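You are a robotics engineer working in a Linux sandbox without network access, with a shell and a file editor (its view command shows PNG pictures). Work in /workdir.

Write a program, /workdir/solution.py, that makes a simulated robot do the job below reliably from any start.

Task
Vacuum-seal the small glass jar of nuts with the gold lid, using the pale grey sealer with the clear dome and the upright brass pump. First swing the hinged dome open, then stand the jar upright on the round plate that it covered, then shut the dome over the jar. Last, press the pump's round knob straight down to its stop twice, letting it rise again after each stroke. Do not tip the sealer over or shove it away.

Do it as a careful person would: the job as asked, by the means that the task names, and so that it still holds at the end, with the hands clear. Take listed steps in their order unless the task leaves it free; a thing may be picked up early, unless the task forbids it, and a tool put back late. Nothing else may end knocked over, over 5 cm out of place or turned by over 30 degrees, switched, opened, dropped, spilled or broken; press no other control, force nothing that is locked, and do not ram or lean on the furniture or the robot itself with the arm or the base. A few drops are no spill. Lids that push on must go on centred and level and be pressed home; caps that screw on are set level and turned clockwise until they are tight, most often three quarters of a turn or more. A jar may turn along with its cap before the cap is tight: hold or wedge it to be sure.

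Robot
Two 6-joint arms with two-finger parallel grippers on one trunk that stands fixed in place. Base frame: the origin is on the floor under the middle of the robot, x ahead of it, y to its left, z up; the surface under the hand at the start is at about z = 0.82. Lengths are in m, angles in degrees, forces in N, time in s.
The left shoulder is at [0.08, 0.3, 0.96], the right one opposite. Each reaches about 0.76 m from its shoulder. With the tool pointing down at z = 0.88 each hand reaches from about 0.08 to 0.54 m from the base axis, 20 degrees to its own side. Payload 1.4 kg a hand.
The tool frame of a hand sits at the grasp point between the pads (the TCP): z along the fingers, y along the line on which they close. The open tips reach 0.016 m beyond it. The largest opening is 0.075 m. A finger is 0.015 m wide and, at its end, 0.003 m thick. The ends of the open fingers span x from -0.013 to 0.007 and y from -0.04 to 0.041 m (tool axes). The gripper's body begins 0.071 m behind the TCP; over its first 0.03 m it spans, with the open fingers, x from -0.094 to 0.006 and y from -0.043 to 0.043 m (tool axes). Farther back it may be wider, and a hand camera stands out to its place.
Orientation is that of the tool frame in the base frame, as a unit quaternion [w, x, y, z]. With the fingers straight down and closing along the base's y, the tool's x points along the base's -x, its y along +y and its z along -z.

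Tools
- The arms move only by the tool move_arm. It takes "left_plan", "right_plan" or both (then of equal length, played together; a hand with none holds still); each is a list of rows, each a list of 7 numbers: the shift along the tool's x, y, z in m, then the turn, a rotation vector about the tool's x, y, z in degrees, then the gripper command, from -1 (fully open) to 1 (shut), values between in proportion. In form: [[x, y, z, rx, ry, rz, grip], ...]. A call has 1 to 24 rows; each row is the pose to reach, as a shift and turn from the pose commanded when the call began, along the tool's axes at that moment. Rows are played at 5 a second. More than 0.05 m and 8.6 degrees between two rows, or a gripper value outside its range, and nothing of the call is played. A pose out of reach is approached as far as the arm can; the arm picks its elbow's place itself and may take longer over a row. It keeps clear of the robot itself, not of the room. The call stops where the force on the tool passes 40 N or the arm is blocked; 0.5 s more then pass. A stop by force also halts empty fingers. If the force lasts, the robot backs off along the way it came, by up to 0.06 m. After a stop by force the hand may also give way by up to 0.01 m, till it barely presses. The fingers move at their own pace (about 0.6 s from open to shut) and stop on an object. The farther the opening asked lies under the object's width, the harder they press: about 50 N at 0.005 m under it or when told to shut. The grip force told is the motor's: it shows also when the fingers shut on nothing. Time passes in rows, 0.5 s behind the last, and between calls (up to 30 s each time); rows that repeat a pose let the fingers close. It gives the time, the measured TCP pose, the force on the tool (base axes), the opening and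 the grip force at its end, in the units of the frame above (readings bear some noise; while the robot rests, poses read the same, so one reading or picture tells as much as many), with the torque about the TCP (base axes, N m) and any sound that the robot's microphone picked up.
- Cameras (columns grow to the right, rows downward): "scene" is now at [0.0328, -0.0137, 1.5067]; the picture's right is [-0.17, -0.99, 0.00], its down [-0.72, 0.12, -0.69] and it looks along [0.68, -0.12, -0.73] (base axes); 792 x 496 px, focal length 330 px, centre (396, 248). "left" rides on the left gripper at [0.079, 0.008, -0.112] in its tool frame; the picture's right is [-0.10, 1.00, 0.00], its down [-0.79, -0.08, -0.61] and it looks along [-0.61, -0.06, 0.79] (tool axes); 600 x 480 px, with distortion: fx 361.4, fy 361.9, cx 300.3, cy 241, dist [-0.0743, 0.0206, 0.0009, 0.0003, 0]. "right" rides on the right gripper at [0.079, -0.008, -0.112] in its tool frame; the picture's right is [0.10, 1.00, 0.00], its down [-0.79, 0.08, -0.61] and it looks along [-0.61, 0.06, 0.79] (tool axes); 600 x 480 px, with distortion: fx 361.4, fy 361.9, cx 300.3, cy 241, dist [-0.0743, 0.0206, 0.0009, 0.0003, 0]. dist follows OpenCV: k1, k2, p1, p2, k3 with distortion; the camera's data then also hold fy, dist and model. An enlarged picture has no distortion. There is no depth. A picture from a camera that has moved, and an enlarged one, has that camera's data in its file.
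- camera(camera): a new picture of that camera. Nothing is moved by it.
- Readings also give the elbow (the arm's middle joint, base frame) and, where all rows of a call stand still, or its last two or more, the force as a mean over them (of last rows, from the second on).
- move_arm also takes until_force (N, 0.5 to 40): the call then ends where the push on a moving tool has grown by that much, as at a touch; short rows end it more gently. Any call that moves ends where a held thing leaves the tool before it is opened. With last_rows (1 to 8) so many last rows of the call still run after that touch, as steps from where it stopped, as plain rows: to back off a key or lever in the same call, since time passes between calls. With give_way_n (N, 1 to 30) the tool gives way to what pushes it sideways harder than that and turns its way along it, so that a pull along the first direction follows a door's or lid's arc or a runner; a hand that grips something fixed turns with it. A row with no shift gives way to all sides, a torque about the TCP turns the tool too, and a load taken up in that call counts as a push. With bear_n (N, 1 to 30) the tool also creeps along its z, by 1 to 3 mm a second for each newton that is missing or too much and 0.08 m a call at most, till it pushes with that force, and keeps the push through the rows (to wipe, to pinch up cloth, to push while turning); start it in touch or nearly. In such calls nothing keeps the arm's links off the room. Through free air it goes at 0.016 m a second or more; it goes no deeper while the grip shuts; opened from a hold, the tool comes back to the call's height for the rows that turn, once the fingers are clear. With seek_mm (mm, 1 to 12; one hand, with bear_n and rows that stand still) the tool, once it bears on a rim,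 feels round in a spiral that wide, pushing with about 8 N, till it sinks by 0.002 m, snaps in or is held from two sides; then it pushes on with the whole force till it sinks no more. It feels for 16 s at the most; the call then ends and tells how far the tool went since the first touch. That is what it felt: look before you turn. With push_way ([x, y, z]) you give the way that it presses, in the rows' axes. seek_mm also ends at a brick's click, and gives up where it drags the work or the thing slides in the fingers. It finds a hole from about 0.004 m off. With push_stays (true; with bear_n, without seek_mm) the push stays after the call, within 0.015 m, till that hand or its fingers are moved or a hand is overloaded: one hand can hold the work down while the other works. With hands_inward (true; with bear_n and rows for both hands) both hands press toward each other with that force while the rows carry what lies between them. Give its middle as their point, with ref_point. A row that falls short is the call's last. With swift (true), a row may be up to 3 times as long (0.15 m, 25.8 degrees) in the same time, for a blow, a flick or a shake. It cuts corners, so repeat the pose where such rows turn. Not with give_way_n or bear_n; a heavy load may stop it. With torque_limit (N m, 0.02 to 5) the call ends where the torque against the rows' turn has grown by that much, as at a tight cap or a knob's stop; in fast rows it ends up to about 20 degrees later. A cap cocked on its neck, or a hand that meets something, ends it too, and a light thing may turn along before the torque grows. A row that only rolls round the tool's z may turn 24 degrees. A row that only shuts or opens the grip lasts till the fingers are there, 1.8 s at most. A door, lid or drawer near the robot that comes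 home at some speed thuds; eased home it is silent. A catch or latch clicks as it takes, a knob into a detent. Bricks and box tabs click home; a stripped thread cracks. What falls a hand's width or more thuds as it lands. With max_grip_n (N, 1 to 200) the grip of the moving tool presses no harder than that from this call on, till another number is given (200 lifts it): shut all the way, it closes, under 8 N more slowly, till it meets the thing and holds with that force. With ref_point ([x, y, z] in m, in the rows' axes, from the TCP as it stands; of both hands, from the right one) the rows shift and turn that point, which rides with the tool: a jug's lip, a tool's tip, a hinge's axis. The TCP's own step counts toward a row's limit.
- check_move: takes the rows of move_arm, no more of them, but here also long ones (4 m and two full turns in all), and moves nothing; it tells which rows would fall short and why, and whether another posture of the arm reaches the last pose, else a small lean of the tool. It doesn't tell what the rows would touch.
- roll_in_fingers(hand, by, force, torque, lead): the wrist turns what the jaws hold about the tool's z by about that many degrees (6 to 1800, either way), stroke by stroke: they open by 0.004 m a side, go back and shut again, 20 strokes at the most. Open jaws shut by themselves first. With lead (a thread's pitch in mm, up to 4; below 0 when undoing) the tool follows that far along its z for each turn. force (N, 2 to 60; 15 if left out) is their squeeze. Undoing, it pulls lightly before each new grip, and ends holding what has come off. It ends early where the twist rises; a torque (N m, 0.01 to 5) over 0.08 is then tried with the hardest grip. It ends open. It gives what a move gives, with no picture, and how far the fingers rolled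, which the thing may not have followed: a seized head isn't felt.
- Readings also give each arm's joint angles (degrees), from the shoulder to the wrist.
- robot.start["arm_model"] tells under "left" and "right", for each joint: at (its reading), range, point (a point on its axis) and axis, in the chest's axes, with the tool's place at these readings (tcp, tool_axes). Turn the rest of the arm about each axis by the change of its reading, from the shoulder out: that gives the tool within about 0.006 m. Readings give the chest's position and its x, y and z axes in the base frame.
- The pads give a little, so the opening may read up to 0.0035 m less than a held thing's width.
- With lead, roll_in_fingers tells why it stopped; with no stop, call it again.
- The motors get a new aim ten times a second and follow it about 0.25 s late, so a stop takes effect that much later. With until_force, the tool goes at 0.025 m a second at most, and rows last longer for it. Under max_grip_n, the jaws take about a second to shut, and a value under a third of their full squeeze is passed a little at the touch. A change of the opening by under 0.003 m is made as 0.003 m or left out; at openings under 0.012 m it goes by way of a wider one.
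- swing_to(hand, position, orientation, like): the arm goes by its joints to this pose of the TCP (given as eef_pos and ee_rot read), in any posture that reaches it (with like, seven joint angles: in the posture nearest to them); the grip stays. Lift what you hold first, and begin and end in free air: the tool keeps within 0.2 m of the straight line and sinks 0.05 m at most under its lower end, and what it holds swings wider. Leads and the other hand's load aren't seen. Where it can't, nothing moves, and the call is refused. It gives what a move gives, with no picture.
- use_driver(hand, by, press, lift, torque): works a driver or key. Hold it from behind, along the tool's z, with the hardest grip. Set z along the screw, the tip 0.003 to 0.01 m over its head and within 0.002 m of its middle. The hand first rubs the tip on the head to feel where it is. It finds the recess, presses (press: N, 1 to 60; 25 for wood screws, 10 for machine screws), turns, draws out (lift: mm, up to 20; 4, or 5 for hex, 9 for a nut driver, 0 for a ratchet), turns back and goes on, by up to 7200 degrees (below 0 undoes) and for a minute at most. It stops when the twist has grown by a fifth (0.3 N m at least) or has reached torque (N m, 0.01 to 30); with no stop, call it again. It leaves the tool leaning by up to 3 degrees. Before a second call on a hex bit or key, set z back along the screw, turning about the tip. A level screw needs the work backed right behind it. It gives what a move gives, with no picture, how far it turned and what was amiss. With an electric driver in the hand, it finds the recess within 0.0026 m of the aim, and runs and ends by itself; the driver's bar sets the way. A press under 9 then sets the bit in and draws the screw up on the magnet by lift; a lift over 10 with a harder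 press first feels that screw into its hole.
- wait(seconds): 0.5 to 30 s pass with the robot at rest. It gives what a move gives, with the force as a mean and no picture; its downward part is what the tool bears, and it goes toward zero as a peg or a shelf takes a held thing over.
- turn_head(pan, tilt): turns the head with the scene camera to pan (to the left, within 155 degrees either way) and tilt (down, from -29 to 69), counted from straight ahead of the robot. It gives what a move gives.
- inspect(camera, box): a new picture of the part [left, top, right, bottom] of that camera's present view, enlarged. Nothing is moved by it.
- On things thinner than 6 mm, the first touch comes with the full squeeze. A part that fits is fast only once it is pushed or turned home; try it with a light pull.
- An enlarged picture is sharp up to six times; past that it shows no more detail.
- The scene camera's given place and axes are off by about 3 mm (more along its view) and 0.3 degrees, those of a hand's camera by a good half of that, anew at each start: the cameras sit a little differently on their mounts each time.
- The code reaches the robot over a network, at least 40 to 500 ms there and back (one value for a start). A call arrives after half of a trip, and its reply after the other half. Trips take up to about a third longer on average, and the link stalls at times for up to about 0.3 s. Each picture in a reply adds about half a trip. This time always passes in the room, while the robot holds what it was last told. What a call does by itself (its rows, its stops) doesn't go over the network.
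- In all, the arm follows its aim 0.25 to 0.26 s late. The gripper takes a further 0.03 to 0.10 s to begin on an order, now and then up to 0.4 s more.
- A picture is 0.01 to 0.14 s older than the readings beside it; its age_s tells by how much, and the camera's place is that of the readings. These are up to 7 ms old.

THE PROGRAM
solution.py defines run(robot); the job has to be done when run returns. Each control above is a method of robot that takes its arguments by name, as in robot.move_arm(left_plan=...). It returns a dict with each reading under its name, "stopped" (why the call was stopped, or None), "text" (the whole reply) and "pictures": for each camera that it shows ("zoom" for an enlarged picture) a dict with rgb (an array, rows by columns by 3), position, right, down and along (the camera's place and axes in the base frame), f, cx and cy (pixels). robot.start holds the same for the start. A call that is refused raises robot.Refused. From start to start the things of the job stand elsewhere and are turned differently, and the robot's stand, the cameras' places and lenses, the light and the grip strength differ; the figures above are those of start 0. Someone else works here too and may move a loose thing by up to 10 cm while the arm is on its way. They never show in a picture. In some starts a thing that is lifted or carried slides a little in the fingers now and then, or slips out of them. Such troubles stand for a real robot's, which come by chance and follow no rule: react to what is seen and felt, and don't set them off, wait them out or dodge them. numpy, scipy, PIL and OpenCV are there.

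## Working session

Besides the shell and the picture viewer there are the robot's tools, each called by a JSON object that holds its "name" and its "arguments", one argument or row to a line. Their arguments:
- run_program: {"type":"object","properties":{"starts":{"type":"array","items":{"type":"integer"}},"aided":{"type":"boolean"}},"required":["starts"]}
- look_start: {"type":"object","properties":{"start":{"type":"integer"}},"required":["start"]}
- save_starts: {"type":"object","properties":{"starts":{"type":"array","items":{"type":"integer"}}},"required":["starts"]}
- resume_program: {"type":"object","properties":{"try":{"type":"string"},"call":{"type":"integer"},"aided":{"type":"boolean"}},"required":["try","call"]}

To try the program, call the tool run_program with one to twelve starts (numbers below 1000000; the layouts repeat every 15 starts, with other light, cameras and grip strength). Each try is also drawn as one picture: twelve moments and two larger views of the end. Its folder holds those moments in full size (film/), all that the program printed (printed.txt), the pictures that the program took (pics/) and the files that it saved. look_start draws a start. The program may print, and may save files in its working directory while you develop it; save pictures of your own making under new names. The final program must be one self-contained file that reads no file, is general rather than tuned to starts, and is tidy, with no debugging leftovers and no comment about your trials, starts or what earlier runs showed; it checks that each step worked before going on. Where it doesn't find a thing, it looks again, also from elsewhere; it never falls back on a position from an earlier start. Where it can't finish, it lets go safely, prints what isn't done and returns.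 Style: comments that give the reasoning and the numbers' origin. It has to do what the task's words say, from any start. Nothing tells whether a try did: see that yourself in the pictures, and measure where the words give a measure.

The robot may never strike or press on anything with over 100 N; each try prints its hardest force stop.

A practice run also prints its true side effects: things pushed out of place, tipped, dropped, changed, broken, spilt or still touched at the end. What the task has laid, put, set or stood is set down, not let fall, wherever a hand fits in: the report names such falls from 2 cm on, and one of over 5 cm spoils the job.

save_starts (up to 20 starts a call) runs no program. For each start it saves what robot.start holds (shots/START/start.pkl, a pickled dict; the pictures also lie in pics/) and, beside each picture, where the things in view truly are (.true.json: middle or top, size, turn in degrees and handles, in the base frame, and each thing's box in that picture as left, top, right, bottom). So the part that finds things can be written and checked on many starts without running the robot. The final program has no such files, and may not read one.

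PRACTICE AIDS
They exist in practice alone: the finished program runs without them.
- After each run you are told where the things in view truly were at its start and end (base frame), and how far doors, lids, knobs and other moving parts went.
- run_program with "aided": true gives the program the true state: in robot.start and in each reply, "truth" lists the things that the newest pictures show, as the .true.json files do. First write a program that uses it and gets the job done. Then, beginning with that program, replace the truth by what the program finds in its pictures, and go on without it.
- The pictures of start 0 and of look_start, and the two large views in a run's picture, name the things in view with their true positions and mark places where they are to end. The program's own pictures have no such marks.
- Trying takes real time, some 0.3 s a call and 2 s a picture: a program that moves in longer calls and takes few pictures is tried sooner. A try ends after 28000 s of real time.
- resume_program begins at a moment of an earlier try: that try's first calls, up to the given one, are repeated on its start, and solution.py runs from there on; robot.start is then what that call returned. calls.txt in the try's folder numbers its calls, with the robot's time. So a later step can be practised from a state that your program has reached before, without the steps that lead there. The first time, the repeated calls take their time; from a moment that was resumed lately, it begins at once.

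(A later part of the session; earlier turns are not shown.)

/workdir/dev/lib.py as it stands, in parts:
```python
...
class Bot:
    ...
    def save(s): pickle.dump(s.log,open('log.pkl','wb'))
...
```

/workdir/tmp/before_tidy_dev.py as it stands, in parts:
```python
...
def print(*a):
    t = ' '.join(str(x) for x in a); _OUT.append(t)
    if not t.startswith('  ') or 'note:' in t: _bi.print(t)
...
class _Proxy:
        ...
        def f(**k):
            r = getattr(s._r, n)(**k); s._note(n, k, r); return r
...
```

View /workdir/tmp/end1.png

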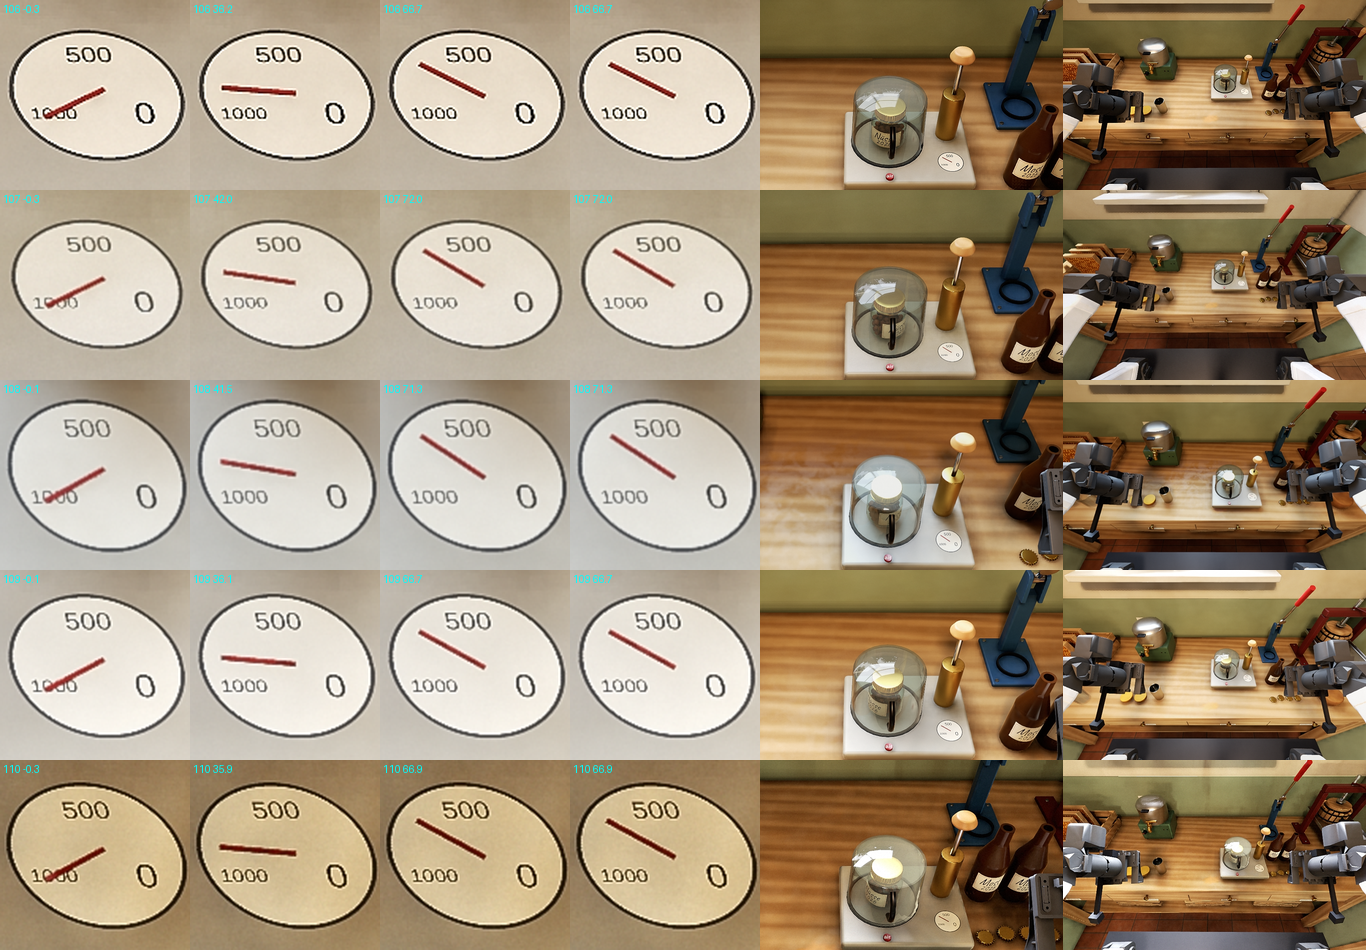

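View /workdir/tmp/end2.png

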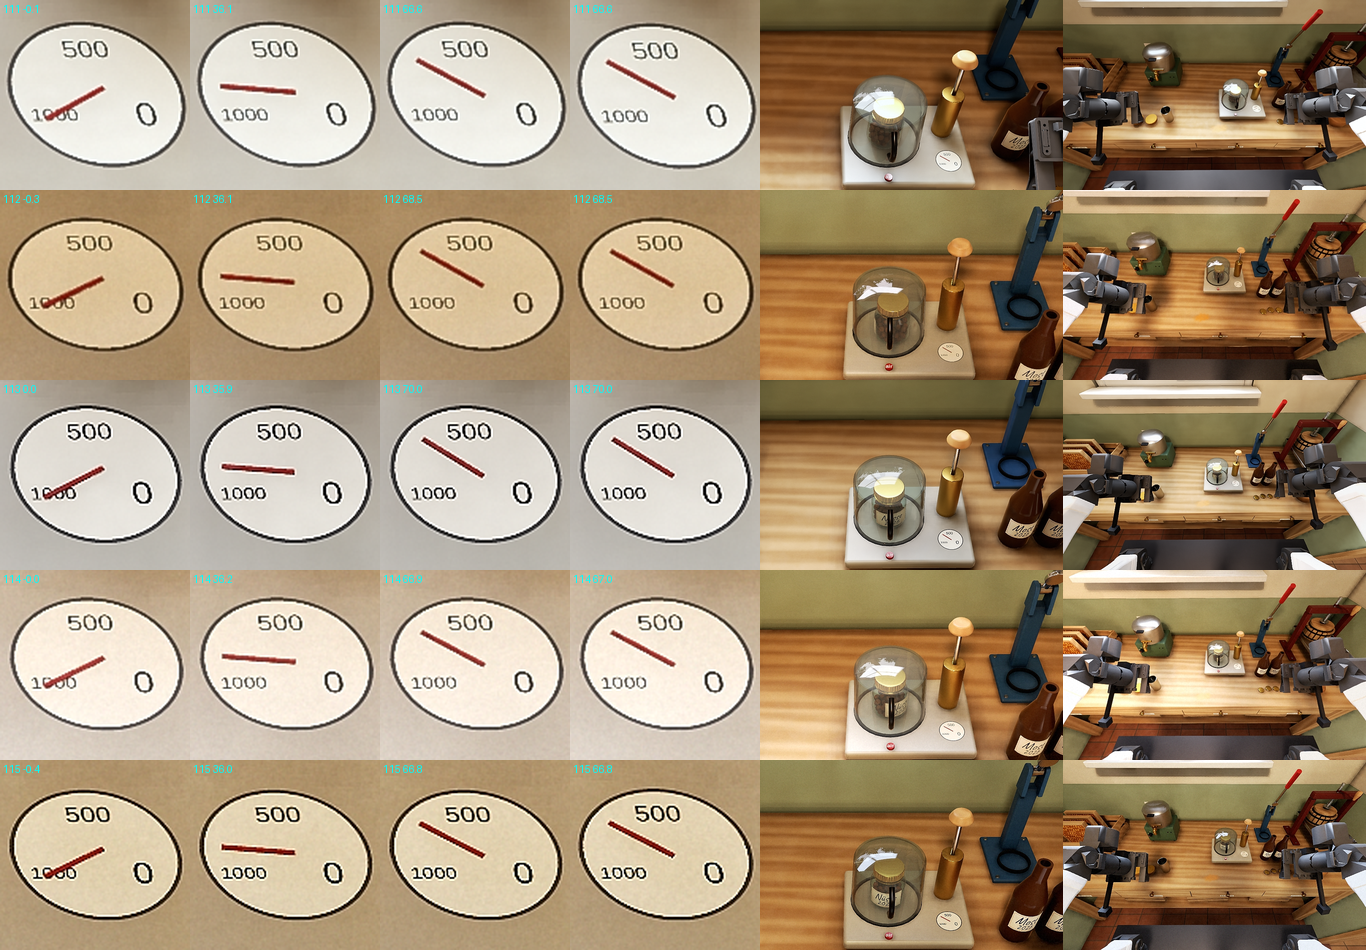

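```bash
cd /workdir; python3 - <<'EOF'
from PIL import Image, ImageDraw
import glob,os
W=Image.new('RGB',(1500,240+3*235))
for k,n in enumerate(('079','082','085','087','092')):
    im=Image.open(f'runs/031_start112/pics/{n}_right.png').convert('RGB').resize((300,240)); ImageDraw.Draw(im).text((3,3),'112 '+n,fill=(0,255,255)); W.paste(im,(300*k,0))
for r,s in enumerate((108,113,114)):
    A=sorted(glob.glob(f'runs/031_start{s}/pics/[0-9]*.png')); sc=[i for i,f in enumerate(A) if f.endswith('scene.png')]
    print(s,' '.join(os.path.basename(f)[:5] for f in A))
    for k,i in enumerate(sc[2:6]):
        im=Image.open(A[i]).convert('RGB').crop((200,120,600,370)).resize((375,235)); ImageDraw.Draw(im).text((3,3),f'{s} {os.path.basename(A[i])}',fill=(0,255,255)); W.paste(im,(375*k,240+235*r))
W.save('tmp/m.png')
EOF
```

```text
108 000_l 000_r 000_s 007_s 008_z 009_z 010_z 013_r 015_r 036_s 037_z 038_z 039_z 042_r 046_r 051_r 054_r 057_r 062_r 071_s 072_z 073_z 074_z 077_r 079_r 083_r 086_r 097_r 101_r 106_r 109_r 113_r 114_r 117_r 127_s 128_z 129_z 131_r 135_r 154_s 155_z 156_z 157_z 159_r 161_r 165_r 173_z 177_r 181_z 188_s 189_z 190_z 191_z
113 000_l 000_r 000_s 007_s 008_z 009_z 010_z 013_r 019_r 038_s 039_z 040_z 041_z 043_l 046_l 049_l 053_l 056_l 066_s 067_z 068_z 069_z 072_r 076_r 078_r 082_r 087_r 090_r 093_r 094_r 097_r 107_s 108_z 109_z 111_r 114_r 134_s 135_z 136_z 137_z 139_r 141_r 145_r 149_z 154_r 159_z 166_s 167_z 168_z 169_z
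114 000_l 000_r 000_s 007_s 008_z 009_z 010_z 013_r 016_r 036_s 037_z 038_z 039_z 042_r 046_r 051_r 055_r 067_s 068_z 069_z 070_z 073_r 075_r 079_r 082_r 087_r 089_r 092_r 093_r 096_r 106_s 107_z 108_z 110_r 114_r 132_s 133_z 134_z 135_z 137_r 139_r 142_r 146_z 151_r 156_z 163_s 164_z 165_z 166_z
```

View /workdir/tmp/m.png

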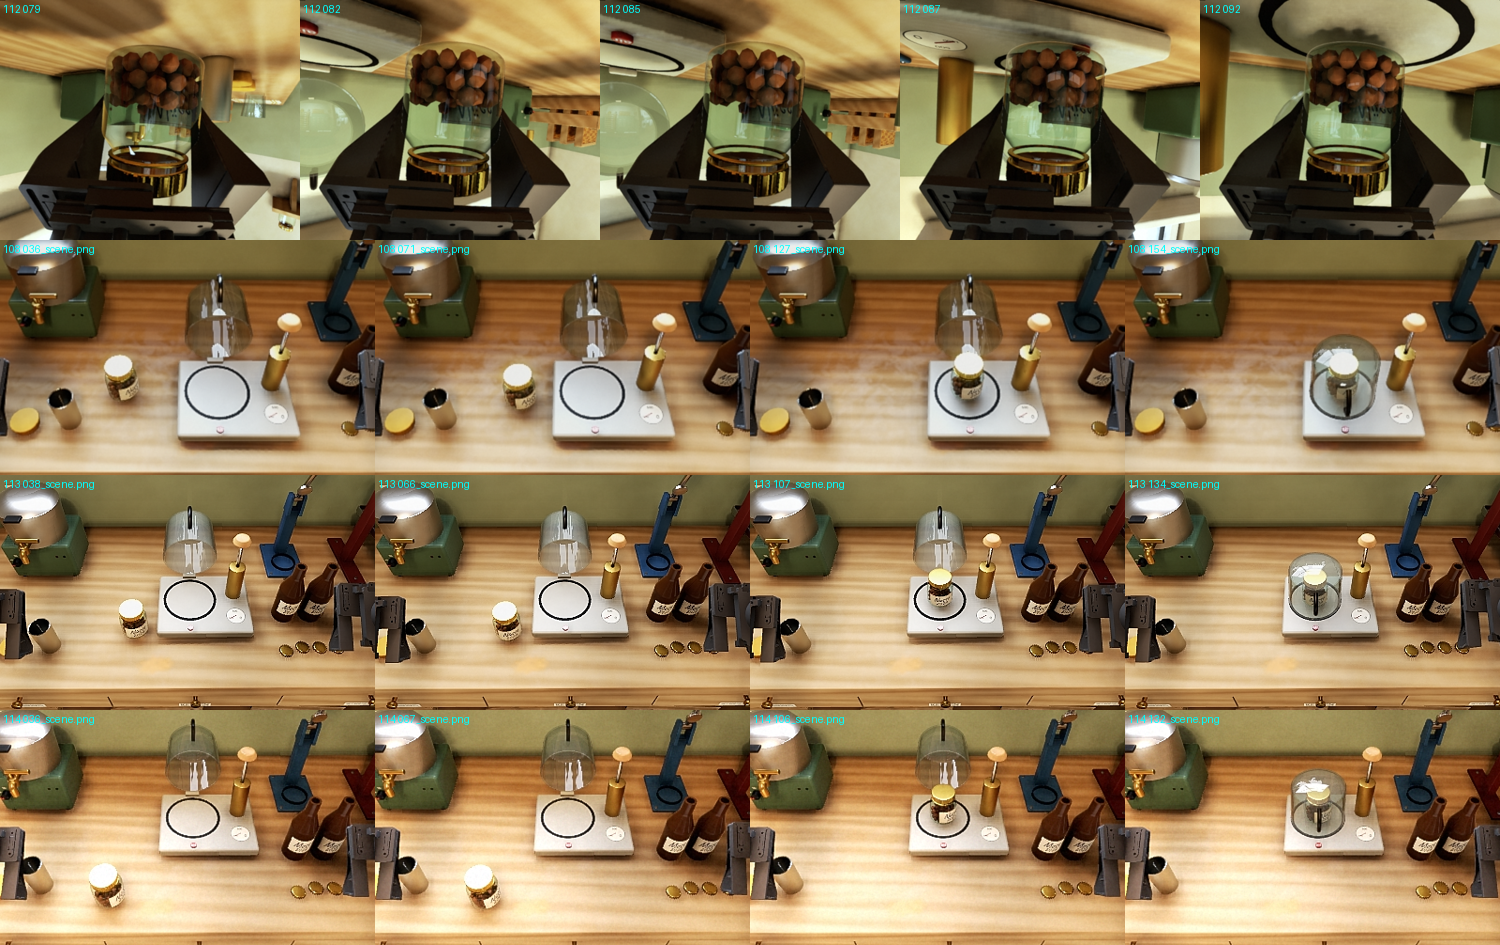

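```bash
cd /workdir; md5sum solution.py tmp/final_v1.py runs/030_start101/solution.py runs/031_start115/solution.py; grep -n "^import\|^from" solution.py; tail -16 solution.py
```

```text
04da4863330a836a87e0d85feed4b4eb  solution.py
04da4863330a836a87e0d85feed4b4eb  tmp/final_v1.py
04da4863330a836a87e0d85feed4b4eb  runs/030_start101/solution.py
04da4863330a836a87e0d85feed4b4eb  runs/031_start115/solution.py
12:import collections
13:import contextlib
14:import itertools
16:import cv2
17:import numpy as np
18:from numpy.linalg import inv as inverse
19:from scipy.spatial.transform import Rotation


def run(robot):
    job = Job(robot)
    try:
        job.rise()
        job.survey()
        while job.steps_left():
            job.attempt(job.steps_left()[0])
            job.survey()
    except Trouble as trouble:
        job.arm.let_go()
        left = ", ".join(step.__name__.replace("_", " ") for step in job.steps_left())
        print(f"Gave up: {trouble}. Not done: {left or 'the last check'}.")
    else:
        print("The jar stands under the shut dome, and the gauge shows two full strokes.")
```

```bash
cd /workdir && md5sum solution.py && python3 -m py_compile solution.py && echo compiles && wc -l solution.py
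```

```text
04da4863330a836a87e0d85feed4b4eb  solution.py
compiles
1214 solution.py
```

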